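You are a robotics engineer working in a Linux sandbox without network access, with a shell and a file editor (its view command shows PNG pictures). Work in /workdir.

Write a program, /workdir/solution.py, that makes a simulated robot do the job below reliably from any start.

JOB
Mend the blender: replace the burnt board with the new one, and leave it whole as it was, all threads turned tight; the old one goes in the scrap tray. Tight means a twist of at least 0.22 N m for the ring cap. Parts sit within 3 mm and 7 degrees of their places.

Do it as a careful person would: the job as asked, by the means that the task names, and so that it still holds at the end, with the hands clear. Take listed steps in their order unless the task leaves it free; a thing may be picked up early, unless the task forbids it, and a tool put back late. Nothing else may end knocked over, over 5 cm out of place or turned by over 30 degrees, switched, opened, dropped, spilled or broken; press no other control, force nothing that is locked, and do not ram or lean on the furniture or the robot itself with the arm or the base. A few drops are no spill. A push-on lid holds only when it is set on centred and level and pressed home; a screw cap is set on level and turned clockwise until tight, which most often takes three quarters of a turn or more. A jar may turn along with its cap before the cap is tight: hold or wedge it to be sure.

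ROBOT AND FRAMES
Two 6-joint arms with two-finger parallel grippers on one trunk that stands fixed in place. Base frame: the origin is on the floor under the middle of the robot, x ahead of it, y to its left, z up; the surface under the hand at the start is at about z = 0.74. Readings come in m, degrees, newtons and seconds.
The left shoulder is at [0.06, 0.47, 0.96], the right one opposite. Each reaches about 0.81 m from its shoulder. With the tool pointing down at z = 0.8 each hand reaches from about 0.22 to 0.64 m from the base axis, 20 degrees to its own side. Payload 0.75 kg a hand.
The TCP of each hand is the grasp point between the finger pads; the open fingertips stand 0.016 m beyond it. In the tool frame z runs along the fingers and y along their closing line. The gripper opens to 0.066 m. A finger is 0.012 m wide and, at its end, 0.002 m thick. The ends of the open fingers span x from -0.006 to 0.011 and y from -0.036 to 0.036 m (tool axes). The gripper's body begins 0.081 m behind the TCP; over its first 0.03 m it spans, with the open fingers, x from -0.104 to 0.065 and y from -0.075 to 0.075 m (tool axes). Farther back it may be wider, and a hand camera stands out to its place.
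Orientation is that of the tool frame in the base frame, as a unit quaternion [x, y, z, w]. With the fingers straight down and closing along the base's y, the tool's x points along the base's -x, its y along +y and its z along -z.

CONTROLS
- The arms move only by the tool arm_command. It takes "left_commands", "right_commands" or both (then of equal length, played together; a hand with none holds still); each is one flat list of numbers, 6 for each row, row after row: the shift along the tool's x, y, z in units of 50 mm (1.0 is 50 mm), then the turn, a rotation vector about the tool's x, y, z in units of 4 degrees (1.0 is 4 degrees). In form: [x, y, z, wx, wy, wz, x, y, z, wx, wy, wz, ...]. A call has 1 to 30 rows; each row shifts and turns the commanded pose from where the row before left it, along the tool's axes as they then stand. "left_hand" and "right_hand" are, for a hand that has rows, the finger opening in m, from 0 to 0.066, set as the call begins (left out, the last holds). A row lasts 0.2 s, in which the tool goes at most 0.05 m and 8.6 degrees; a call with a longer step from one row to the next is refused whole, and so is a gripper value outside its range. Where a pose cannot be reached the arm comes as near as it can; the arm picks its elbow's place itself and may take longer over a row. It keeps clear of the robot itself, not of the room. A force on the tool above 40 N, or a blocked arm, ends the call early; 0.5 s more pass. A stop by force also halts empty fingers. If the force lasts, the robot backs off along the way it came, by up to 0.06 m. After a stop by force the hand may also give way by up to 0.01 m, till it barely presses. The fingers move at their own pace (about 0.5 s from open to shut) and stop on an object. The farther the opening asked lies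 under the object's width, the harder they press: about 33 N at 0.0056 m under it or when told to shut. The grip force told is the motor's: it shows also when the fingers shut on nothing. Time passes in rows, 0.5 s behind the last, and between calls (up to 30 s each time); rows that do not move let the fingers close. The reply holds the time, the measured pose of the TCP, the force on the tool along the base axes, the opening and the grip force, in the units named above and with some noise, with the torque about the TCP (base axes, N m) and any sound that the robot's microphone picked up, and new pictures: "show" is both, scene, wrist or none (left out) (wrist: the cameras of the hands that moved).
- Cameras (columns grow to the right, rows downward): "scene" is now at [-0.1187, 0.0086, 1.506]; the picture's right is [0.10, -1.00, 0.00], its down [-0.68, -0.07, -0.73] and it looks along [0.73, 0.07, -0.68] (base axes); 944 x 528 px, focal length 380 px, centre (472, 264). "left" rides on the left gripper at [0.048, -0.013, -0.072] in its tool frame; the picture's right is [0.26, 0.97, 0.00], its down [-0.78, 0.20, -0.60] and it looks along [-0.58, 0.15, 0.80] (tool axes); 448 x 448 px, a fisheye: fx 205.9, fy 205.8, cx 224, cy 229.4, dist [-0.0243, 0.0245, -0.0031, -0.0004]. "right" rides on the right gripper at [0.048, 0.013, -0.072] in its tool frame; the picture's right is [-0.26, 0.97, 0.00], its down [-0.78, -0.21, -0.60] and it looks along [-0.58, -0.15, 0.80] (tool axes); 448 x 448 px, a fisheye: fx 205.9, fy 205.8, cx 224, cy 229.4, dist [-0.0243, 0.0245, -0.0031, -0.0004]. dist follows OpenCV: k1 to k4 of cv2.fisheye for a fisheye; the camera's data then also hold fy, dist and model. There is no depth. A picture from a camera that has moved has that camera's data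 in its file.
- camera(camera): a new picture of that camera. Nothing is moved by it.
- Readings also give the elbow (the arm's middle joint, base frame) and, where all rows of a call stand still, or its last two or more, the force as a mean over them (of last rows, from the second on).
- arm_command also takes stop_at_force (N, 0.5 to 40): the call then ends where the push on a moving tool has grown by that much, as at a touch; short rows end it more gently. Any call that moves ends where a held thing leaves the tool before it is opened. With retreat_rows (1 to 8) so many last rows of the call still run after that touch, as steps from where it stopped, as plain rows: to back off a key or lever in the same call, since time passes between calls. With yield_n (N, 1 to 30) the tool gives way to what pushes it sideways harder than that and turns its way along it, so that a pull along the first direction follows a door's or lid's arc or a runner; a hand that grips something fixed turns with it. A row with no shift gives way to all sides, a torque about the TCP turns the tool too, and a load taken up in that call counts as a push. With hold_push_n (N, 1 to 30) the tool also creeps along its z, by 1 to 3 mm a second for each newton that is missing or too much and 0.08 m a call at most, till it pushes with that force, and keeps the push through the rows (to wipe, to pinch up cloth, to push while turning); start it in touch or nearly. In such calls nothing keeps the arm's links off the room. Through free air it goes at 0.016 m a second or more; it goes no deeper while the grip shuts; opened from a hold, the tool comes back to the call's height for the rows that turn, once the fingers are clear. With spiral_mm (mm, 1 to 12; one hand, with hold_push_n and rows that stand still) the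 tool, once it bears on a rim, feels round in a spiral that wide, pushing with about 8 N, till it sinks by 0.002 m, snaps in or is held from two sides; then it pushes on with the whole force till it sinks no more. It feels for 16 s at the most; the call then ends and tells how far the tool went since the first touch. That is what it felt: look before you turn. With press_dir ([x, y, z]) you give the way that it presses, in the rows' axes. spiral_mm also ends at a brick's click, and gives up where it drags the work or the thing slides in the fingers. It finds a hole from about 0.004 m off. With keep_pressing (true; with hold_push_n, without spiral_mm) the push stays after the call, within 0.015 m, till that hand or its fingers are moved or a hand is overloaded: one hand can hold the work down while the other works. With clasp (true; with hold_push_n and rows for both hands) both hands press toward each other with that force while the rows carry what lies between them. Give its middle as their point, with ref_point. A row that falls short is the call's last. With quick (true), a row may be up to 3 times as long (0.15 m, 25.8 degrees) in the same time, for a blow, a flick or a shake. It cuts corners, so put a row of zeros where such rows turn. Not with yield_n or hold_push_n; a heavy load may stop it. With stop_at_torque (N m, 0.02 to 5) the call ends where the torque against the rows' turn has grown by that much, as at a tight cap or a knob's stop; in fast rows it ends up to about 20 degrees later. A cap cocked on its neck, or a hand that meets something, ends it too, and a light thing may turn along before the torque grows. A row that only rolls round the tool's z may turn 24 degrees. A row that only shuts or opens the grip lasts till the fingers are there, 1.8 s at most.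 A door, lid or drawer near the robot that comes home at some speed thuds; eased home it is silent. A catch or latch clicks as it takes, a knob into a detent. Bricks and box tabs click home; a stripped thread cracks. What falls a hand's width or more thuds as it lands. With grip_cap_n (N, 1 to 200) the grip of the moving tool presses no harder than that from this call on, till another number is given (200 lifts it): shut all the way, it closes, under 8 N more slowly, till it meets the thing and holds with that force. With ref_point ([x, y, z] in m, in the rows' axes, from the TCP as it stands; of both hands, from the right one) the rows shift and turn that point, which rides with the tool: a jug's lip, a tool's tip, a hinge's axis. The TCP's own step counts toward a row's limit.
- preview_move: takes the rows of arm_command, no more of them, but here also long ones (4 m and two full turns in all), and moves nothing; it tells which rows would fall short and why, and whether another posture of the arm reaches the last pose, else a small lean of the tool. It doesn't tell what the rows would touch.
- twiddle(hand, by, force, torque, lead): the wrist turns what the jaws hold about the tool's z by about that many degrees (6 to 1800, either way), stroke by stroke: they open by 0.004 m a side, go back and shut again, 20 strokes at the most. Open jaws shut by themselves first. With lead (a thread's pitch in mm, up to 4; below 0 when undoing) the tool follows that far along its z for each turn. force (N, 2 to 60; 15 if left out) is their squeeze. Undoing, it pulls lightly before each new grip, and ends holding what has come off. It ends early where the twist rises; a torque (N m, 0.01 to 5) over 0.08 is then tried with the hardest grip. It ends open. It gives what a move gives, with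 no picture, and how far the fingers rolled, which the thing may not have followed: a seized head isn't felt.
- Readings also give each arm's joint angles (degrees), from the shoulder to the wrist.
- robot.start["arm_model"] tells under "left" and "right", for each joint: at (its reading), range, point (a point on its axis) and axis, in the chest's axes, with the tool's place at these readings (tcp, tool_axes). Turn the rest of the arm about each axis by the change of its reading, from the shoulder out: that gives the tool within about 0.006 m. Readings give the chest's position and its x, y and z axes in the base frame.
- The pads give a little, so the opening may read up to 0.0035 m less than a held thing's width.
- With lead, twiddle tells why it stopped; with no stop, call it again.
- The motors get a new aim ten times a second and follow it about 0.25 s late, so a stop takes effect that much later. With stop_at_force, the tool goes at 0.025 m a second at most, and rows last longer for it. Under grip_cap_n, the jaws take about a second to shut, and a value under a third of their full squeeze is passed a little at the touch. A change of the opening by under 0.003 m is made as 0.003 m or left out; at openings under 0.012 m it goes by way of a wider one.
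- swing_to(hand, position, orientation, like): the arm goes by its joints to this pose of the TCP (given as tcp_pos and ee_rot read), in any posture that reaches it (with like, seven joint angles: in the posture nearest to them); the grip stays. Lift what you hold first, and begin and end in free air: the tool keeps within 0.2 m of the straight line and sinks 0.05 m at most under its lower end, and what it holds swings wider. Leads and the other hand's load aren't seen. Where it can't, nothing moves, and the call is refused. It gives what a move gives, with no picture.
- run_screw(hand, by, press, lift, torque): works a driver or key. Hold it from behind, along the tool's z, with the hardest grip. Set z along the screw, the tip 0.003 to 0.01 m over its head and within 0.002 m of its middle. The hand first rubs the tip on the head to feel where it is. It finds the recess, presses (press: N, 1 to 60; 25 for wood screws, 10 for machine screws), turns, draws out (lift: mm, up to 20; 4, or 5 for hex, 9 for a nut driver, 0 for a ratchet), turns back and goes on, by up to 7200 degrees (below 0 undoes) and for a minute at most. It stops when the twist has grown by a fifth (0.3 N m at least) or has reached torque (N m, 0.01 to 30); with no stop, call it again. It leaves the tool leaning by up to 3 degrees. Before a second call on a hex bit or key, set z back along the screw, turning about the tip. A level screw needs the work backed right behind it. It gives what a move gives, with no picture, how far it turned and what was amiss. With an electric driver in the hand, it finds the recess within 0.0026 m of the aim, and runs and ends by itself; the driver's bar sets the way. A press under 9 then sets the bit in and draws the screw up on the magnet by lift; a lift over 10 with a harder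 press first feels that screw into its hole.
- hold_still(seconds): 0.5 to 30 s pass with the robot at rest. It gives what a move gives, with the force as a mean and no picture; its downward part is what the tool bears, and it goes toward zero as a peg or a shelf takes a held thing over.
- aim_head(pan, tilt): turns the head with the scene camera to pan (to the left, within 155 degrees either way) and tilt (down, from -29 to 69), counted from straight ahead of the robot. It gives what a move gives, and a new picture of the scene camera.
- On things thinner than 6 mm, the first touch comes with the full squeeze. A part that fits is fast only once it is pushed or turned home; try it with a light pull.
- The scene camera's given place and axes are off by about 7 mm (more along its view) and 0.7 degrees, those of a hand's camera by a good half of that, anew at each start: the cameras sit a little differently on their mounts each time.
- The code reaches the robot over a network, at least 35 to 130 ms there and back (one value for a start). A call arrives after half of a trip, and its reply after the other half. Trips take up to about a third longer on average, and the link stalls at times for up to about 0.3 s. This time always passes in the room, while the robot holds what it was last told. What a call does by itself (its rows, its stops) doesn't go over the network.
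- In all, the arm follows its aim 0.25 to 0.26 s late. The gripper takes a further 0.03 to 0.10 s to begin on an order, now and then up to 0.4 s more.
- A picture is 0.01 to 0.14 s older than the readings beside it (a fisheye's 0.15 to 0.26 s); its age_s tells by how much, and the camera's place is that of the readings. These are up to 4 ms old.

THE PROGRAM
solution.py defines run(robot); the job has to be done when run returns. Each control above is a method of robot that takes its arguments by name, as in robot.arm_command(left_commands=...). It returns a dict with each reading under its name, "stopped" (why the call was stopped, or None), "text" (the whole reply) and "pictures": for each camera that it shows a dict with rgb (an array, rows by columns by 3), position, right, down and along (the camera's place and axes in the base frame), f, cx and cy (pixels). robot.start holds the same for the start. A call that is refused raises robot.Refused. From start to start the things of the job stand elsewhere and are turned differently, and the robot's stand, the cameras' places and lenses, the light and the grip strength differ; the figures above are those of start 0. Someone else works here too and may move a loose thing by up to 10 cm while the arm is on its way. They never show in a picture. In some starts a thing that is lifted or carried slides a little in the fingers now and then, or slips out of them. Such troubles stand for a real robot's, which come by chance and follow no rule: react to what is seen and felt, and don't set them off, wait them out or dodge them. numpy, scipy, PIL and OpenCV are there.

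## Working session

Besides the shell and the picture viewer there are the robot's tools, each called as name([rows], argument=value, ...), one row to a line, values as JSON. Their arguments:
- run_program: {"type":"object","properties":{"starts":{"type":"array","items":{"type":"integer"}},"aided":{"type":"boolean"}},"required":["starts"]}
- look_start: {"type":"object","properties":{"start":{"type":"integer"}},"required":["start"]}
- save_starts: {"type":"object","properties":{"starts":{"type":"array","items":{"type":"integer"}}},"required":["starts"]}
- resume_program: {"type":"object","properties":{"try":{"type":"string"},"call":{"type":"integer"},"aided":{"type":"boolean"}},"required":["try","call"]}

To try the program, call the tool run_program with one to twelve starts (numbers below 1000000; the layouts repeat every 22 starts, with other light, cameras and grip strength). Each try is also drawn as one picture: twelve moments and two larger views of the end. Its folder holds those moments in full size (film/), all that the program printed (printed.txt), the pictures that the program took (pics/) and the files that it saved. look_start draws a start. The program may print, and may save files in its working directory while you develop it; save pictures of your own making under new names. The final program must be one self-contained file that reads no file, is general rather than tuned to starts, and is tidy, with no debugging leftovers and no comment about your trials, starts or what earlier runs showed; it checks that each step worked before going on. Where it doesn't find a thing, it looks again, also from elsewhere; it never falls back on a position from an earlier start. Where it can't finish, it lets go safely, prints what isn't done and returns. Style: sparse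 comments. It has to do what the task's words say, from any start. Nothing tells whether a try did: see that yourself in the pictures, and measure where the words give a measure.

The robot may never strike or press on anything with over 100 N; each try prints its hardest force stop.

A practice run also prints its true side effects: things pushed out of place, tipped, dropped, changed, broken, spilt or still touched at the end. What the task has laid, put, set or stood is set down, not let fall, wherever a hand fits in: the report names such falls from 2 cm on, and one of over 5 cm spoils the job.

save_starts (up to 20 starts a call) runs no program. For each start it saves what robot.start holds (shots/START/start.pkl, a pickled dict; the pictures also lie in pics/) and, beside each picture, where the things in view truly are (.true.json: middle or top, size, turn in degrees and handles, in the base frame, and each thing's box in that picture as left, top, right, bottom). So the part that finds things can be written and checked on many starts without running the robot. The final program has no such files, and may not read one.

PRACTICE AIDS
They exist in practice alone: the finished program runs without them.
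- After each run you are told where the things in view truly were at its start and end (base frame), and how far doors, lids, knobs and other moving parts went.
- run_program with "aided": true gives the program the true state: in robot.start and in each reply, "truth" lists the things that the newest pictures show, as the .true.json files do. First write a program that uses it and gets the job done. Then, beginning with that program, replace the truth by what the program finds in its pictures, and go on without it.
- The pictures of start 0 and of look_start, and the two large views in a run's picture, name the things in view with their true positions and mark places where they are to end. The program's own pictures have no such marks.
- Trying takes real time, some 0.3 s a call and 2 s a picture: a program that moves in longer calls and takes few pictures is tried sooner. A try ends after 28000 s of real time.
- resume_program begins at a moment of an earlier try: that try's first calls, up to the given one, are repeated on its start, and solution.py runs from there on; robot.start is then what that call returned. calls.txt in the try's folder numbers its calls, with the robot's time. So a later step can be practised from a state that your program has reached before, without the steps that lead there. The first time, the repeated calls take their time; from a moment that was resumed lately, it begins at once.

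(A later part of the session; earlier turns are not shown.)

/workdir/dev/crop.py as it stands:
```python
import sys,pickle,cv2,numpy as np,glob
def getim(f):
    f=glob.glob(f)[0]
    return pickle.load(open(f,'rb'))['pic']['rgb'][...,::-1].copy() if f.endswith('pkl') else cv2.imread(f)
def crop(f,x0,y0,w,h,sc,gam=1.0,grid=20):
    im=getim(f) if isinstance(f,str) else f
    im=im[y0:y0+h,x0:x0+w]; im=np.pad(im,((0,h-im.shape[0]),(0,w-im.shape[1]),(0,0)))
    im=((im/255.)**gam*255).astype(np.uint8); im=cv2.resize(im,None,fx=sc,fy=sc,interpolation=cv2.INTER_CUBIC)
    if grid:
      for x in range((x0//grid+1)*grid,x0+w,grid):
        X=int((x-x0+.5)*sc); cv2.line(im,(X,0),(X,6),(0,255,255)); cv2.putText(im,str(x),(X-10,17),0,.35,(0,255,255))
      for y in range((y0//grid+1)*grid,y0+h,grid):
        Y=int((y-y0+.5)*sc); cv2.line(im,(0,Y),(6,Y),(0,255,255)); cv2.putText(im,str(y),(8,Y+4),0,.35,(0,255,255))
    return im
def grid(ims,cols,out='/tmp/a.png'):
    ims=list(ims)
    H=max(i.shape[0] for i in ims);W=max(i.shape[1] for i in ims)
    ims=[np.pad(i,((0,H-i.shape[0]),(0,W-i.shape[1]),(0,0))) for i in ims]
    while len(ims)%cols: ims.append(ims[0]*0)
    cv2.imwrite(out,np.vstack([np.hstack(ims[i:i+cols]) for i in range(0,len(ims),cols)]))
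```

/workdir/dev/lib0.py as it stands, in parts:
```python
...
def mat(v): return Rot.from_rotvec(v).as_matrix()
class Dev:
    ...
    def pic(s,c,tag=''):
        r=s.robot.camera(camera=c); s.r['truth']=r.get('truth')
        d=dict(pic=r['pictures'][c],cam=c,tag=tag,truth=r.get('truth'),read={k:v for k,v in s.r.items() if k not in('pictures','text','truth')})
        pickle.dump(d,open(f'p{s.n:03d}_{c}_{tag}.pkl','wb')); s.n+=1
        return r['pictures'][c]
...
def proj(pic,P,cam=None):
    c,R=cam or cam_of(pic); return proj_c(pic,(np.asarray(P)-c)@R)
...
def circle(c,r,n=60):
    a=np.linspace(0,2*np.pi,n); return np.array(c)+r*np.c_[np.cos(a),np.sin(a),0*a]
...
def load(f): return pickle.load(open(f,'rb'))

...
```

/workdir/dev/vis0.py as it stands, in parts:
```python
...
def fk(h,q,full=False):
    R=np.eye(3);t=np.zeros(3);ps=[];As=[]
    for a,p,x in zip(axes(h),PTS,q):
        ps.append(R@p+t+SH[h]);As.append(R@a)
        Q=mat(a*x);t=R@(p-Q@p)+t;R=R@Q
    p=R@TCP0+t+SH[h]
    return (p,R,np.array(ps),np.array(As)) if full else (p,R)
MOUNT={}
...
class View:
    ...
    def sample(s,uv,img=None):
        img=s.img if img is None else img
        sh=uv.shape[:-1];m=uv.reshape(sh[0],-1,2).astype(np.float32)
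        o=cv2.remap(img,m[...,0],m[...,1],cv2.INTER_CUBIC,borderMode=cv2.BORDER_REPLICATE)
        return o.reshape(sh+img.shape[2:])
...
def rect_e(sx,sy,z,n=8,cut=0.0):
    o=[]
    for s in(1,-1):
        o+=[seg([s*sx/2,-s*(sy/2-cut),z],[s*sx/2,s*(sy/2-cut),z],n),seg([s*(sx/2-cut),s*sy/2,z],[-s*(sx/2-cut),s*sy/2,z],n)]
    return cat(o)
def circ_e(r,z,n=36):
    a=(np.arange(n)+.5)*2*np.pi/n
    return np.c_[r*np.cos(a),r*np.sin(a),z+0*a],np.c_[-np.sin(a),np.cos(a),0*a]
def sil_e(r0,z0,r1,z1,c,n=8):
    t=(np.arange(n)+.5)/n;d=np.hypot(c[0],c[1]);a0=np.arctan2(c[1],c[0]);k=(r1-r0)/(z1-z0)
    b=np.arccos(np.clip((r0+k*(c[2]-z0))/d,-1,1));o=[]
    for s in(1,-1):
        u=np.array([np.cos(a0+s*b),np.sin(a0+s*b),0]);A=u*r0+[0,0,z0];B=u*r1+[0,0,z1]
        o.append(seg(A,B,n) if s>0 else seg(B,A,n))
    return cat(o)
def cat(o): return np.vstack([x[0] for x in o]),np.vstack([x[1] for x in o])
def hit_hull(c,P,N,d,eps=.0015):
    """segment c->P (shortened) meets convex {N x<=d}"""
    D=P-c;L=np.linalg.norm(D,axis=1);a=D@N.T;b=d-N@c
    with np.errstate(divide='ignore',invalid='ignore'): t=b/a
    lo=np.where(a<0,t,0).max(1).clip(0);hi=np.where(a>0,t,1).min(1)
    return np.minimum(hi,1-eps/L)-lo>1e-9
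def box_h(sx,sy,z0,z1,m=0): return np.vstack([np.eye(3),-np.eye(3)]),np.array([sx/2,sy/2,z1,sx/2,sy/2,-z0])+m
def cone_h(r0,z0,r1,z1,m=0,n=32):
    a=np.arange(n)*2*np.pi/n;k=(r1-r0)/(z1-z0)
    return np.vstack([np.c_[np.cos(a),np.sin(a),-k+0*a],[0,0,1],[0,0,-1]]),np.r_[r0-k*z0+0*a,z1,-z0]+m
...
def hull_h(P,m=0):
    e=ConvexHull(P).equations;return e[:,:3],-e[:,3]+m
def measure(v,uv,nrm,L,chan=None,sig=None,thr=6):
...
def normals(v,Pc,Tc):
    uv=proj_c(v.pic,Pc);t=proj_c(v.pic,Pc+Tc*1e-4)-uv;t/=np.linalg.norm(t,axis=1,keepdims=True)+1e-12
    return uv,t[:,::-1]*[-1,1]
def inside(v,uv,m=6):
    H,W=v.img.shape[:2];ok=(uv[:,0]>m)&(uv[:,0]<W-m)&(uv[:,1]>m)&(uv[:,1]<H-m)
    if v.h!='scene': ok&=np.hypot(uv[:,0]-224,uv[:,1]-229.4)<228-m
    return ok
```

View /tmp/a.png

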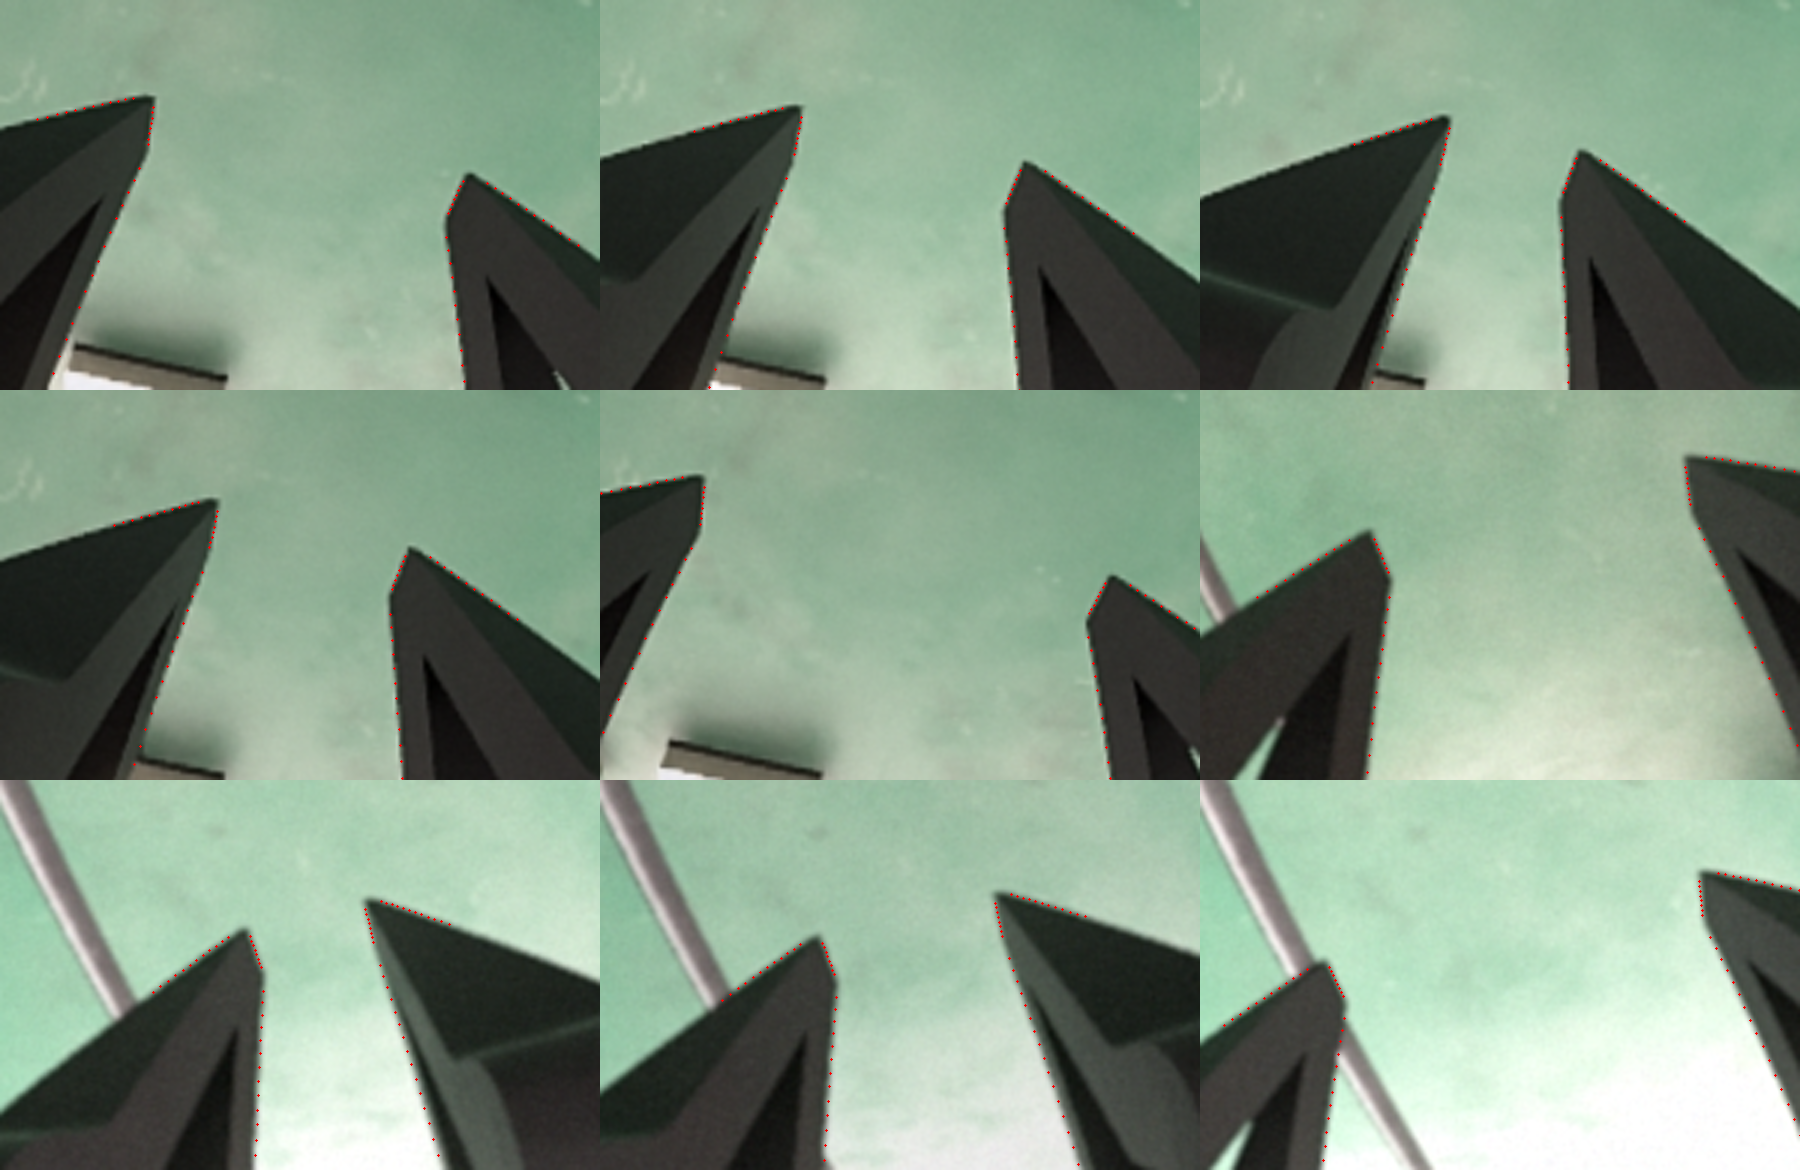

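```bash
cd /workdir/dev; cat > fit_obj.py <<'EOF'
from vis0 import *
from fit_finger import fpts
FX,FM=pickle.load(open('/workdir/dev/finger.pkl','rb'))
S=dict(px=.078,py=.11,pz=.746,bx=.078,by=.078,bz=.77,tx=.128,ty=.168,tz=.775,tix=.112,tiy=.152,kx=.044,ky=.07,kz=.757,sr0=.0275,sz0=.866,sr1=.024,sz1=.941,rr=.025,rz=.953,kr=.0145,kz2=.967)
def model(S,c):
    """edges in blender frame (z absolute); c camera position in that frame"""
    T=np.array([.04,-.3,0]);K=np.array([.06,.2,0]);sh=lambda e,o:(e[0]+o,e[1])
    E=[rect_e(S['px'],S['py'],S['pz'],8),rect_e(S['bx'],S['by'],S['bz'],8,.004),sh(rect_e(S['tx'],S['ty'],S['tz'],10,.004),T),sh(rect_e(S['tix'],S['tiy'],S['tz'],8,.004),T),
       sh(rect_e(S['kx'],S['ky'],S['kz'],6,.004),K),sil_e(S['sr0'],S['sz0'],S['sr1'],S['sz1'],c),circ_e(S['sr0'],S['sz0']),circ_e(S['rr'],S['rz']),circ_e(S['kr'],S['kz2'])]
    P,Tn=cat(E);return P,Tn,np.concatenate([[i]*len(e[0]) for i,e in enumerate(E)])
def occl(S): return [box_h(S['bx'],S['by'],.74,S['bz'],-.0003),cone_h(.0275,.75,.0275,.866,-.0005),cone_h(S['sr0'],S['sz0'],S['sr1'],S['sz1'],-.0005),cone_h(.025,.941,.025,.953,-.0005),cone_h(.019,.953,.019,.967,-.0005)]
def finger_hulls(w):
    F=np.array([[.0075,0,.0165],[-.003,0,.0165],[.0075,.002,.0165],[-.003,.002,.0165],[.016,.02,-.025],[-.018,.02,-.025],[-.026,.005,-.05],[.018,.005,-.05],[.02,.045,-.04],[-.02,.045,-.04],[.02,.045,-.07],[-.03,.005,-.07],[.02,.005,-.07]])
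    return [hull_h((F+[0,w/2,0])*[1,s,1],.0015) for s in(1,-1)]
def masks(v):
    im=cv2.GaussianBlur(v.img,(0,0),.8);r,g,b=im[...,0],im[...,1],im[...,2]
    return (r>1.25*g+15)&(r>1.2*b),(b>1.08*g+3)&(b>1.2*r+3)
def campose(v,x):
    """x: 6 joint offsets"""
    p,R=fk(v.h,v.q+x[:6]);p0,R0=fk(v.h,v.q);dR=R@R0.T;R=dR@v.R;p=v.p+p-p0
    c,C=MOUNT[v.h];return p+R@(c+v.m[:3]),R@mat(v.m[3:6])@C
def visible(v,P,cam,B,S=S):
    c,C=cam;ok=inside(v,proj(v.pic,P+B,cam))
    for N,d in occl(S): ok&=~hit_hull(c-B,P,N,d)
    cm,Cm=MOUNT[v.h];cm=cm+v.m[:3];Pt=((P+B-c)@C)@(mat(v.m[3:6])@Cm).T+cm
    for N,d in finger_hulls(v.w): ok&=~hit_hull(cm,Pt,N,d)
    return ok
def init(views,B):
    g=np.stack(np.meshgrid(np.linspace(-.5,.5,5),np.linspace(-.5,.5,5)),-1).reshape(-1,2)
    Pr=np.c_[g*[.12,.16]+[.04,-.3],0*g[:,0]+.775];Pb=np.c_[g*.072,0*g[:,0]+.77];Pb=Pb[np.hypot(*Pb[:,:2].T)>.032]
    for v in views: v.dt=[cv2.distanceTransform((~m).astype(np.uint8),cv2.DIST_L2,5) for m in masks(v)]
    x=np.zeros(6)
    for it in range(3):
        vis=[[visible(v,P,campose(v,x),B) for P in(Pr,Pb)] for v in views]
        def res(x):
            o=[x/.05]
            for v,ok in zip(views,vis):
                cam=campose(v,x)
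                for P,dt,k in zip((Pr,Pb),v.dt,ok):
                    from scipy.ndimage import map_coordinates
                    if k.any(): o.append(map_coordinates(dt,proj(v.pic,P[k]+B,cam).T[::-1],order=1,mode='nearest'))
            return np.concatenate(o)
        r=least_squares(res,x,loss='cauchy',f_scale=(15,6,3)[it],diff_step=None);x=r.x;print(np.degrees(x),np.mean(r.fun))
    for v in views: v.cam=campose(v,x);v.cam0=v.cam;v.B=B
def observe(v,S,L):
    P,T,k=model(S,v.cam[0]-v.B);c,C=v.cam;uv,n=normals(v,(P+v.B-c)@C,T@C);ok=visible(v,P,v.cam,v.B,S)
    off,good,b,pol=measure(v,uv,n,L,thr=10);v.ob=(uv+off[:,None]*n,n,ok&good,k,pol)
def resid(v,S,cam):
    P,T,k=model(S,v.cam[0]-v.B);u,n,ok,k,pol=v.ob
    return ((proj(v.pic,P+v.B,cam)-u)*n).sum(1)[ok]
def step(v,d): return v.cam[0]+d[:3],mat(d[3:])@v.cam[1]
def fitview(v,S,f):
    r=least_squares(lambda d:np.r_[resid(v,S,step(v,d)),d/.02],np.zeros(6),loss='cauchy',f_scale=f,x_scale=.001);v.cam=step(v,r.x);return np.median(abs(r.fun))
def fitshape(views,S,free,f):
    H=np.eye(len(free))*1e4;g=np.zeros(len(free))
    for v in views:
        r=resid(v,S,v.cam);w=1/(1+(r/f)**2)
        Js=np.array([(resid(v,{**S,k:S[k]+1e-5},v.cam)-r)/1e-5 for k in free]).T
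        Jp=np.array([(resid(v,S,step(v,e*1e-5))-r)/1e-5 for e in np.eye(6)]).T
        A=np.linalg.inv(Jp.T*w@Jp+np.eye(6)*2500);Wm=Js.T*w@Jp
        H+=Js.T*w@Js-Wm@A@Wm.T;g+=Js.T*w@r-Wm@A@(Jp.T*w@r)
    for k,d in zip(free,-np.linalg.solve(H,g)): S[k]+=d
def show(v,S,sc=2,box=(40,20,370,260)):
    im=crop(v.pic['rgb'][...,::-1],*box,sc,grid=0);P,T,k=model(S,v.cam[0]-v.B);ok=visible(v,P,v.cam,v.B,S)
    for u in proj(v.pic,P+v.B,v.cam)[ok]: cv2.circle(im,tuple(np.int32((u-box[:2]+.5)*sc*16-8)),14,(255,0,255),-1,cv2.LINE_AA,4)
    return im
def loadset(pats,key,B):
    vs=[]
    for pat in pats:
        for f in sorted(glob.glob(pat)):
            v=View(load(f));v.m=FM[key].copy();v.m[0]+=.0016;v.name=f;vs.append(v)
    init(vs,np.array(B));return vs
if __name__=='__main__':
    A=loadset(['/workdir/runs/006_start6/p00[1-8]*','/workdir/runs/007_start6/*left_[atd]*'],'6left',[.42,.12,0])
    grid([show(A[i],S) for i in(0,1,3,7,13,15)],3)
    pickle.dump(A,open('/tmp/A.pkl','wb'))
EOF
time python3 fit_obj.py
```

```text
[-0.0112 -4.8158  3.036   0.4933 -0.3738 -0.1406] 1.0113665093406135
[-0.0059 -3.8286  2.1952  0.6407 -0.0202 -0.059 ] 0.8303971217072741
[-0.0074 -3.7486  2.0781  0.6872  0.122   0.1168] 0.8427483916650184
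real	0m4.154s
user	0m3.800s
sys	0m0.451s
```

View /tmp/a.png

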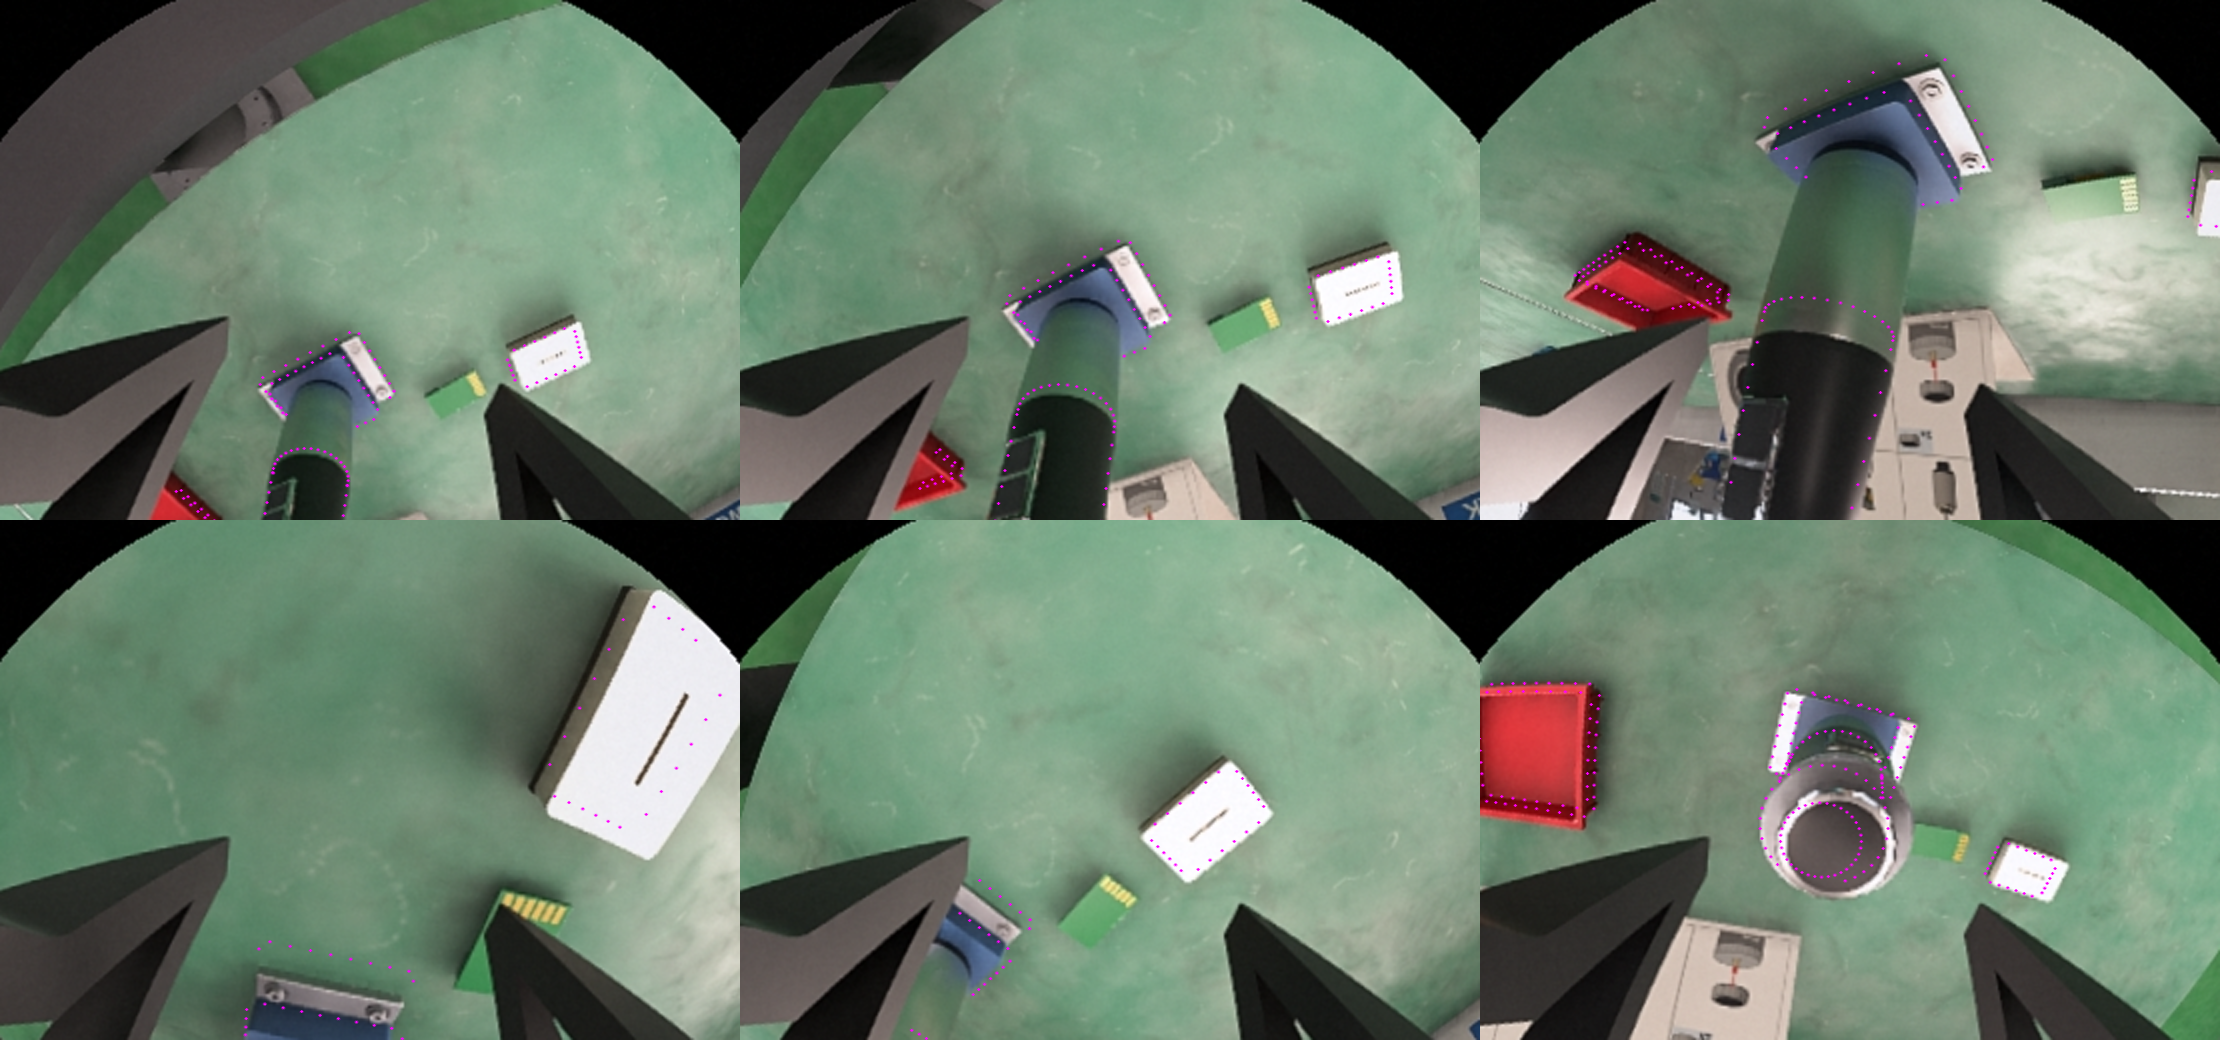

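```bash
cd /workdir/dev; cat > fit2.py <<'EOF'
from fit_obj import *
A=pickle.load(open('/tmp/A.pkl','rb'))
S.update(px=.073,py=.105,bx=.073,by=.073,bz=.768,tx=.12,ty=.16,tix=.106,tiy=.146,kr=.016)
def search(v,S,n=1500,amp=1.):
    rng=np.random.default_rng(0)
    P,T,k=model(S,v.cam[0]-v.B);ok=visible(v,P,v.cam,v.B,S);P=P[ok]+v.B;T=T[ok]
    for blur,a in((3,1),(2,.5),(1.2,.25)):
        im=cv2.GaussianBlur(v.img,(0,0),blur);gx=cv2.Sobel(im,-1,1,0)*blur;gy=cv2.Sobel(im,-1,0,1)*blur
        c,C=v.cam;uv,nr=normals(v,(P-c)@C,T@C);best=-1;d=np.zeros(6)
        for g in range(5):
            D=d+rng.normal(size=(n//5,6))*a*amp*np.r_[[.004]*3,[.015]*3]*.7**g;D[0]=d
            U=np.array([proj(v.pic,P,step(v,x)) for x in D])
            G=np.linalg.norm(v.sample(U,gx)*nr[:,:1]+v.sample(U,gy)*nr[:,1:],axis=2);sc=np.sqrt(G).mean(1)
            d=D[np.argsort(-sc)[:6]].mean(0)
        v.cam=step(v,d)
if __name__=='__main__':
  free=[k for k in S if k not in('tz','kz','sz1','kz2','sz0','rz')]
  for v in A: search(v,S)
  for L,f in((4,1.5),(3,1),(3,.7),(2.5,.5),(2,.4),(2,.4)):
    for v in A: observe(v,S,L)
    for i in range(3):
        m=[fitview(v,S,f) for v in A];fitshape(A,S,free,f)
    print(np.round(np.median(m),2),{k:round(float(x),4) for k,x in S.items()})
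  print(np.round(m,2))
  grid([show(A[i],S) for i in(0,1,3,7,13,15)],3)
  pickle.dump((A,S),open('/tmp/A2.pkl','wb'))
EOF
time python3 fit2.py
```

```text
0.44 {'px': 0.0682, 'py': 0.1065, 'pz': 0.7456, 'bx': 0.0687, 'by': 0.0757, 'bz': 0.7662, 'tx': 0.1224, 'ty': 0.1633, 'tz': 0.775, 'tix': 0.1079, 'tiy': 0.1547, 'kx': 0.0454, 'ky': 0.0708, 'kz': 0.757, 'sr0': 0.028, 'sz0': 0.866, 'sr1': 0.0243, 'sz1': 0.941, 'rr': 0.0256, 'rz': 0.953, 'kr': 0.0158, 'kz2': 0.967}
0.36 {'px': 0.067, 'py': 0.1069, 'pz': 0.7465, 'bx': 0.0678, 'by': 0.0759, 'bz': 0.7658, 'tx': 0.1235, 'ty': 0.1653, 'tz': 0.775, 'tix': 0.1082, 'tiy': 0.157, 'kx': 0.0455, 'ky': 0.0708, 'kz': 0.757, 'sr0': 0.0281, 'sz0': 0.866, 'sr1': 0.0245, 'sz1': 0.941, 'rr': 0.0258, 'rz': 0.953, 'kr': 0.0157, 'kz2': 0.967}
0.33 {'px': 0.0673, 'py': 0.1072, 'pz': 0.7469, 'bx': 0.0676, 'by': 0.0762, 'bz': 0.7655, 'tx': 0.1241, 'ty': 0.165, 'tz': 0.775, 'tix': 0.108, 'tiy': 0.1617, 'kx': 0.0455, 'ky': 0.0706, 'kz': 0.757, 'sr0': 0.0281, 'sz0': 0.866, 'sr1': 0.0245, 'sz1': 0.941, 'rr': 0.026, 'rz': 0.953, 'kr': 0.0157, 'kz2': 0.967}
0.27 {'px': 0.0666, 'py': 0.1072, 'pz': 0.7468, 'bx': 0.0677, 'by': 0.0763, 'bz': 0.7657, 'tx': 0.1244, 'ty': 0.1644, 'tz': 0.775, 'tix': 0.1078, 'tiy': 0.1643, 'kx': 0.0455, 'ky': 0.0705, 'kz': 0.757, 'sr0': 0.0282, 'sz0': 0.866, 'sr1': 0.0246, 'sz1': 0.941, 'rr': 0.0262, 'rz': 0.953, 'kr': 0.0157, 'kz2': 0.967}
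0.24 {'px': 0.0669, 'py': 0.1072, 'pz': 0.7469, 'bx': 0.0676, 'by': 0.0762, 'bz': 0.7657, 'tx': 0.1244, 'ty': 0.1645, 'tz': 0.775, 'tix': 0.1076, 'tiy': 0.1645, 'kx': 0.0455, 'ky': 0.0705, 'kz': 0.757, 'sr0': 0.0281, 'sz0': 0.866, 'sr1': 0.0246, 'sz1': 0.941, 'rr': 0.0263, 'rz': 0.953, 'kr': 0.0157, 'kz2': 0.967}
0.24 {'px': 0.0665, 'py': 0.1072, 'pz': 0.7469, 'bx': 0.0677, 'by': 0.0762, 'bz': 0.7658, 'tx': 0.1244, 'ty': 0.1646, 'tz': 0.775, 'tix': 0.1075, 'tiy': 0.1645, 'kx': 0.0455, 'ky': 0.0705, 'kz': 0.757, 'sr0': 0.0281, 'sz0': 0.866, 'sr1': 0.0245, 'sz1': 0.941, 'rr': 0.0263, 'rz': 0.953, 'kr': 0.0157, 'kz2': 0.967}
[0.49 0.36 0.2  0.12 0.23 0.39 0.25 0.21 0.21 0.35 0.18 0.24 0.22 0.28 0.13 0.24 0.2  0.23 0.18 0.22 0.3  0.17 0.29 0.3  0.27 0.2  0.27 0.21 0.2  0.18 0.22 0.27 0.28 0.21 0.27 0.35 0.24 0.36 0.24]
real	0m31.483s
user	0m31.122s
sys	0m0.499s
```

View /tmp/a.png

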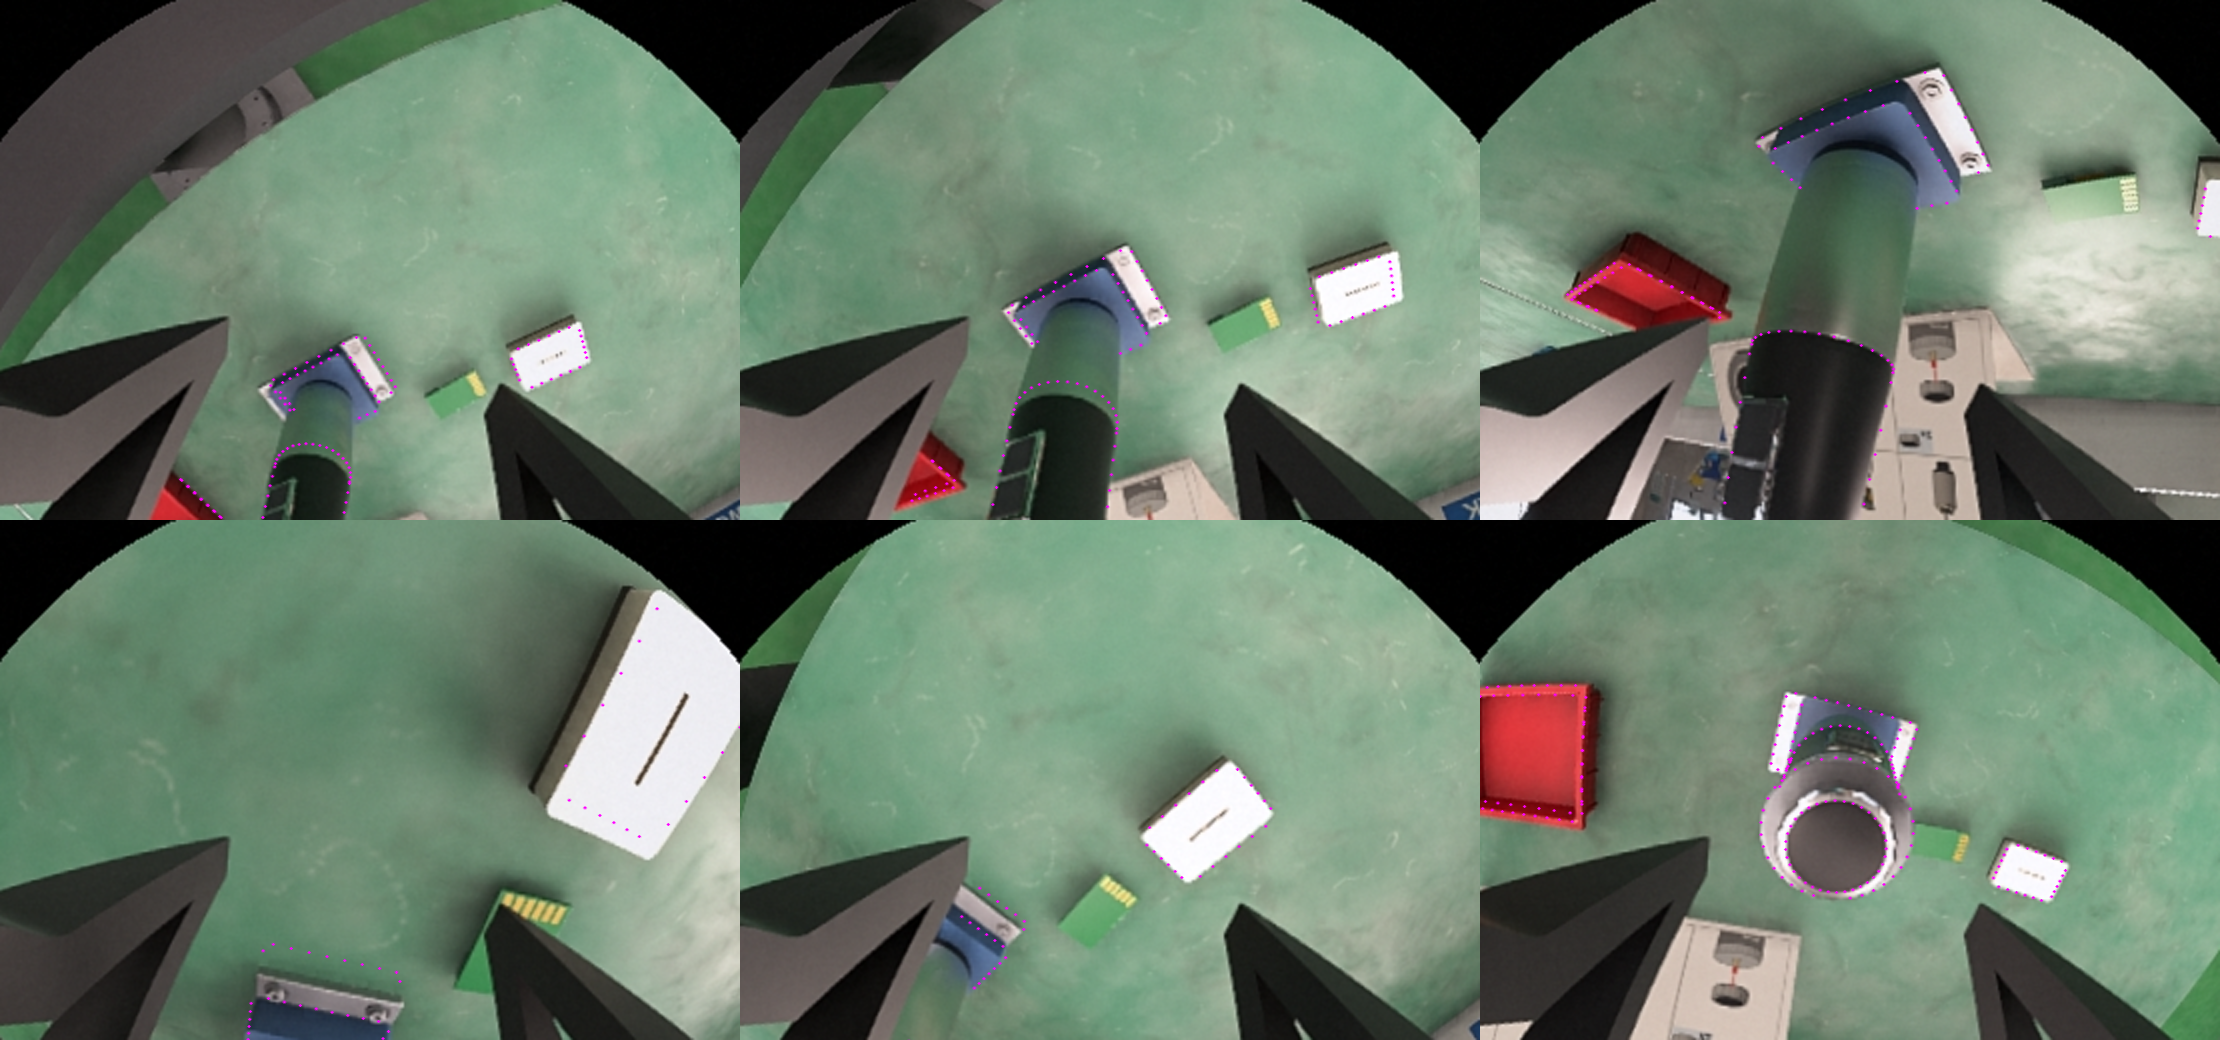

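```bash
cd /workdir/dev; cat > fit3.py <<'EOF'
from fit_obj import *
import fit2
S.update({'px':.067,'py':.107,'pz':.746,'bx':.067,'by':.075,'bz':.766,'tx':.124,'ty':.164,'tix':.108,'tiy':.148,'kx':.045,'ky':.070,'sr0':.028,'sr1':.0245,'rr':.0258,'kr':.0157})
def grav(v):
    p,R,ps,As=fk(v.h,v.q,True)
    ms=[((ps[1]+ps[2])/2,.8,1),((ps[2]+ps[3])/2,.5,2),(ps[4],.5,3),(ps[4]+(p-ps[4])*.45,.9,5)]
    return np.array([sum(m*9.81*np.cross(c-ps[j],[0,0,-1])@As[j] for c,m,k in ms if k>=j) for j in range(6)])
def campred(v,x):
    vv=v.m;v.m=vv.copy();v.m[:6]+=x[6:12];o=campose(v,x[:6]+x[12:18]*v.g);v.m=vv;return o
def err(v,x):
    c,C=campred(v,x);w=rv(v.cam[1]@C.T);pt=c+C@np.array([0,0,.09]);return np.r_[v.cam[0]+v.cam[1]@np.array([0,0,.09])-pt,w]
def kinfit(A,gs=.01):
    for v in A: v.g=grav(v)
    sg=np.r_[[.001]*3,[.004]*3]
    r=least_squares(lambda x:np.r_[np.concatenate([err(v,x)/sg for v in A]),x[:6]/.1,x[6:9]/.002,x[9:12]/.007,x[12:]/gs],np.zeros(18),loss='cauchy',x_scale=.01)
    return r.x
if __name__=='__main__':
  sets={}
  for s,B in((6,[.42,.12,0]),(17,[.37,.12,0]),(11,[.47,.17,0])):
    A=loadset([f'/workdir/runs/007_start{s}/*left_[atd]*']+(['/workdir/runs/006_start6/p00[1-8]*'] if s==6 else []),f'{s}left',B);sets[s]=A
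    for v in A: fit2.search(v,S,1000)
    for rnd in range(2):
        for L,f in((4,1.),(2.5,.5)):
            for v in A: observe(v,S,L);fitview(v,S,f)
        x=kinfit(A)
        if rnd==0:
            for v in A: v.cam=campred(v,x);fit2.search(v,S,600,.4)
  allv=sum(sets.values(),[]);free=[k for k in S if k not in('tz','kz','sz1','kz2','sz0','rz')]
  for it in range(2):
    for v in allv: observe(v,S,2.5)
    for i in range(2):
        for v in allv: v.med=fitview(v,S,.4)
        fitshape(allv,S,free,.4)
  print({k:round(float(x),4) for k,x in S.items()})
  pickle.dump((sets,S),open('/tmp/A3.pkl','wb'))
  for s,A in sets.items():
    x=kinfit(A);print(s,'off',np.degrees(x[:6]).round(2),'mount',(x[6:12]*1000).round(1),'comp deg/Nm',np.degrees(x[12:]).round(2))
    for v in A:
        e=err(v,x);print('  ',v.name[-16:-4],np.degrees(v.q).round(),(e[:3]*1000).round(1),np.degrees(e[3:]).round(2),round(v.med,2)) if s!=11 else 0
EOF
time python3 fit3.py
```

```text
[ 0.158  -4.4548  2.6366  0.3865 -0.1379  0.2727] 0.859453335371422
[ 0.0059 -3.8403  2.2029  0.6318 -0.0114 -0.0004] 0.8302591951375236
[-0.0127 -3.8057  2.1317  0.7055  0.1055  0.1144] 0.8049277112384567
[ 2.9852 -2.8889  0.864  -4.0175 -2.3307 -6.0133] 0.5847337754498709
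[ 2.8606 -3.2731  1.5645 -3.9156 -2.9023 -6.3748] 0.5846204073044442
[ 2.7883 -3.0053  1.32   -3.7855 -2.7271 -6.4335] 0.5486456041459178
[ 1.699  -2.9158  0.6835 -4.3923  1.6607  2.032 ] 0.49222580807179667
[ 1.4219 -2.9037  0.8291 -4.0936  1.4395  1.6596] 0.7257296891237538
[ 1.4112 -2.3884  0.4457 -4.0188  1.6197  1.858 ] 0.6738319155453323
{'px': 0.0665, 'py': 0.1074, 'pz': 0.7461, 'bx': 0.0675, 'by': 0.0757, 'bz': 0.7651, 'tx': 0.1239, 'ty': 0.1682, 'tz': 0.775, 'tix': 0.1074, 'tiy': 0.1546, 'kx': 0.0455, 'ky': 0.071, 'kz': 0.757, 'sr0': 0.028, 'sz0': 0.866, 'sr1': 0.0244, 'sz1': 0.941, 'rr': 0.026, 'rz': 0.953, 'kr': 0.0154, 'kz2': 0.967}
6 off [-0.2   0.04  0.13  0.5  -0.08 -0.6 ] mount [ 1.2 -0.1  0.6 -0.2  0.4 -0. ] comp deg/Nm [-0.   -0.04 -0.    0.03 -0.12  0.  ]
   /p015_left_a [ 44.  -1. 100.   0.  82.   0.] [1.7 0.8 1.8] [ 0.    0.49 -0.6 ] 0.25
   /p016_left_a [ 44.   6. 105.   0.  60.   0.] [-0.8 -0.2 -0. ] [-0.05 -0.35  0.04] 0.2
   /p017_left_a [ 44.  14. 113.   0.  44.   0.] [ 1.3 -1.8 -0.4] [ 0.48  0.52 -0.09] 0.16
   /p018_left_a [ 44.   7. 106.   0.  59.   0.] [-0.2 -0.   0.1] [-0.06  0.03 -0.11] 0.26
   /p019_left_a [ 44.  -1. 118.   0.  30.   0.] [-1.1  0.3  0.3] [-0.01 -0.26  0.12] 0.28
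   /p020_left_a [ 26.  13. 102.  -0.  66. -34.] [ 2.   2.7 -1.1] [-0.98  0.54 -0.67] 0.27
   /p021_left_a [32. 14. 79. -0. 88. -8.] [0.6 1.2 0.1] [-0.22  0.19 -0.32] 0.15
   022_left_top [44. 31. 54.  0. 96. 44.] [-0.3 -0.   0.6] [ 0.03 -0.04  0.04] 0.24
   023_left_top [44. 31. 54. -0. 96. -0.] [ 0.3 -0.2 -0.2] [ 0.02  0.18 -0.29] 0.18
   024_left_top [ 44.  31.  54.   0.  96. -46.] [ 0.  -0.  -0.1] [-0.06 -0.06  0.27] 0.3
   025_left_top [44. 31. 54. -0. 96. -1.] [ 0.1 -0.  -0.1] [-0.02  0.12 -0.3 ] 0.18
   026_left_top [44. 31. 54.  0. 96. 44.] [-0.3  0.2  0.3] [-0.02 -0.08  0.11] 0.29
   027_left_top [44. 31. 54.  0. 96. 89.] [ 0.5  0.4 -0.4] [-0.16  0.25 -0.34] 0.17
   028_left_top [ 44.  31.  54.   0.  96. 134.] [ 0.4  0.2 -0.4] [ 0.    0.35 -0.3 ] 0.18
   029_left_top [44. 31. 54.  0. 96. 44.] [-0.3 -0.1  0.4] [-0.02 -0.03 -0.03] 0.3
   030_left_top [48. 26. 66. -9. 82. 48.] [-0.6 -0.   0.2] [ 0.01 -0.03  0.13] 0.31
   031_left_top [44. 31. 54. -0. 96. 44.] [-0.4 -0.   0.4] [ 0.07 -0.13  0.07] 0.28
   032_left_top [ 41.  26.  66.   9.  83. -50.] [ 0.2  0.4 -0.2] [-0.06  0.01  0.45] 0.3
   033_left_top [ 44.  31.  54.   0.  96. -46.] [0.  0.1 0. ] [-0.16 -0.15  0.24] 0.32
   034_left_top [44. 21. 74.  0. 73. -1.] [ 0.3 -0.3 -0.6] [ 0.19  0.25 -0.37] 0.19
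   035_left_top [44. 31. 54.  0. 96. -1.] [ 0.2 -0.1 -0.2] [ 0.06  0.26 -0.37] 0.18
   /p036_left_d [ 42.  38.  42.   0. 101.  42.] [ 0.2  0.3 -0.2] [-0.02 -0.14  0.05] 0.2
   /p037_left_d [44. 33. 54.  0. 96. 44.] [-0.2 -0.1 -0.1] [-0.04 -0.03  0.09] 0.28
   /p038_left_d [46. 28. 62.  0. 93. 46.] [ 0.3  0.  -0.5] [-0.02  0.15  0.05] 0.28
   /p039_left_d [44. 31. 54.  0. 96. 44.] [-0.2  0.1  0.3] [-0.03 -0.06  0.05] 0.3
   /p040_left_d [42. 28. 62.  0. 93. 42.] [-0.3  0.2  0.2] [-0.04 -0.05  0.07] 0.25
   /p041_left_d [44. 31. 54.  0. 96. 44.] [-0.4  0.2  0.2] [ 0.08 -0.1   0.07] 0.24
   /p042_left_d [ 46.  38.  43.   0. 101.  46.] [ 0.1 -0.2  0.2] [ 0.02 -0.07  0.03] 0.3
   /p043_left_d [44. 33. 53.  0. 96. 44.] [ 0.1  0.1 -0.3] [-0.08  0.02  0.04] 0.26
   /p044_left_d [ 44.  33.  46.   0. 103.  44.] [-0.2  0.   0.4] [-0.03 -0.04 -0.01] 0.27
   /p045_left_d [44. 33. 53.  0. 96. 44.] [ 0.1  0.1 -0.3] [0.02 0.06 0.04] 0.26
   /p001_left_a [ 44.  -0. 102.  -0.  78.   0.] [ 1.3 -0.1  1.3] [ 0.11  0.37 -0.47] 0.32
   /p002_left_a [ 44.   6. 106.  -0.  60.   0.] [-0.7  0.1 -0.2] [-0.08 -0.28  0.  ] 0.26
   /p003_left_a [ 44.  -1. 128.  -1.  10.   0.] [ 0.2  0.2 -0.2] [-0.1   0.07  0.09] 0.26
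   /p004_left_a [ 44.   4. 131.  -2.   0.   2.] [-1.6 -0.4  0. ] [ 0.08 -0.23  0.14] 0.19
   /p005_left_a [ 44.  11. 123.   0.  26.  -1.] [-0.3 -0.5 -0.2] [-0.13 -0.16 -0.07] 0.17
   /p006_left_a [ 44.  19. 124.   0.  18.  -1.] [-0.5 -0.8 -0. ] [ 0.09  0.09 -0.12] 0.15
   /p007_left_a [ 36.  19. 122.   4.  31. -17.] [ 0.  -1.6  0.2] [0.14 0.09 0.05] 0.26
   /p008_left_a [ 26.  26. 109.  13.  42. -73.] [-1.8 -1.  -0.2] [ 0.19 -0.38  0.1 ] 0.26
17 off [ 3.06 -2.21  2.43 -4.46 -3.84 -5.94] mount [ 1.3 -0.4  3.8 -1.4  0.1  0.3] comp deg/Nm [ 0.    0.13 -0.27  0.07 -0.03  0.  ]
   /p015_left_a [ 48.  -7. 107.   0.  82.   0.] [-0.6 -4.2  1.4] [ 0.3   0.89 -0.3 ] 0.3
   /p016_left_a [ 48.  -1. 113.   0.  58.  -0.] [-0.9 -2.3  0.5] [ 0.47  0.37 -0.18] 0.28
   /p017_left_a [ 48.   8. 121.   0.  41.  -0.] [-0.  -2.9 -1.1] [ 0.06 -0.27  0.34] 0.23
   /p018_left_a [ 48.   1. 114.   0.  58.   0.] [-0.6 -2.5  0.7] [ 0.34  0.35 -0.27] 0.33
   /p019_left_a [ 48.  -7. 125.  -0.  29.   0.] [-0.1 -1.   0.3] [ 0.9  -0.3  -0.13] 0.31
   /p020_left_a [ 29.   5. 112.  -0.  63. -31.] [-2.2  4.7 -1. ] [-1.03 -0.08 -0.32] 0.19
   /p021_left_a [36.  5. 90.  0. 85. -4.] [-0.3 -2.6  0.4] [ 0.55  0.63 -0.16] 0.15
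   022_left_top [48. 22. 68. -0. 91. 48.] [ 0.   0.1 -0.1] [-0.06  0.07  0.05] 0.24
   023_left_top [48. 22. 68.  0. 91.  4.] [ 0.5 -0.1 -0.9] [ 0.02  0.41 -0.72] 0.18
   024_left_top [ 48.  22.  68.   0.  91. -42.] [ 0.  -0.1 -0.5] [-0.23 -0.1   0.15] 0.28
   025_left_top [48. 22. 68.  0. 91.  3.] [ 0.5 -0.1 -1. ] [ 0.02  0.41 -0.7 ] 0.19
   026_left_top [48. 22. 68.  0. 91. 48.] [-0.1  0.1  0.1] [-0.05 -0.05  0.14] 0.27
   027_left_top [48. 23. 68.  0. 91. 93.] [-0.1  0.2  0. ] [-0.05  0.14 -0.13] 0.32
   028_left_top [ 48.  23.  68.   0.  91. 138.] [ 0.2  0.  -0.5] [ 0.18  0.36 -0.28] 0.27
   029_left_top [48. 23. 68.  0. 91. 49.] [-0.3  0.2  0.2] [ 0.05 -0.01  0.13] 0.25
   030_left_top [52. 19. 76. -9. 80. 53.] [-1.6 -0.4  0.1] [ 0.53 -0.13  0.26] 0.24
   031_left_top [49. 22. 68. -0. 90. 49.] [-0.2 -0.1  0.1] [-0.   -0.05  0.06] 0.27
   032_left_top [ 45.  18.  78.   9.  78. -46.] [1.1 1.  0.2] [-0.29 -0.25  0.49] 0.28
   033_left_top [ 48.  22.  68.   0.  90. -42.] [ 0.1  0.  -0.1] [-0.14 -0.11  0.28] 0.28
   034_left_top [49. 14. 84. -1. 70.  4.] [ 0.3  0.  -1.1] [ 0.45  0.17 -0.6 ] 0.18
   035_left_top [49. 22. 68.  0. 90.  3.] [ 0.5  0.  -0.8] [ 0.01  0.31 -0.74] 0.2
   /p036_left_d [46. 27. 60.  0. 94. 45.] [ 0.3  1.9 -0.5] [-0.16 -0.21 -0.05] 0.27
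   /p037_left_d [48. 25. 67.  0. 91. 48.] [ 0.2 -0.   0.1] [-0.04  0.09  0.04] 0.29
   /p038_left_d [51. 20. 74.  0. 89. 51.] [-0.7 -1.8  0.1] [ 0.04 -0.18  0.09] 0.3
   /p039_left_d [49. 22. 68.  0. 90. 49.] [-0.3  0.3  0.3] [-0.04  0.02  0.05] 0.31
   /p040_left_d [46. 20. 74.  0. 89. 46.] [-0.9  0.2  0.6] [-0.18 -0.15  0.02] 0.31
   /p041_left_d [48. 22. 68.  0. 91. 48.] [-0.1  0.   0.3] [-0.02  0.08  0.08] 0.26
   /p042_left_d [51. 28. 60.  0. 94. 51.] [ 0.9  0.4 -0.6] [0.02 0.05 0.04] 0.32
   /p043_left_d [49. 25. 67.  0. 91. 49.] [0.  0.2 0.3] [-0.07 -0.15  0.15] 0.28
   /p044_left_d [49. 25. 62.  0. 96. 49.] [0.  0.5 0.2] [-0.16 -0.05 -0.01] 0.31
   /p045_left_d [49. 24. 67.  0. 91. 49.] [ 0.  -0.   0.1] [-0.04 -0.1   0.06] 0.26
11 off [ 1.38  2.16 -1.2  -4.25 -0.03  1.33] mount [ 1.2 -0.1 -8.4 -2.5 -1.  -0.2] comp deg/Nm [-0.   -0.13  0.26 -0.16 -2.21  0.  ]
real	1m26.442s
user	1m24.525s
sys	0m1.798s
```

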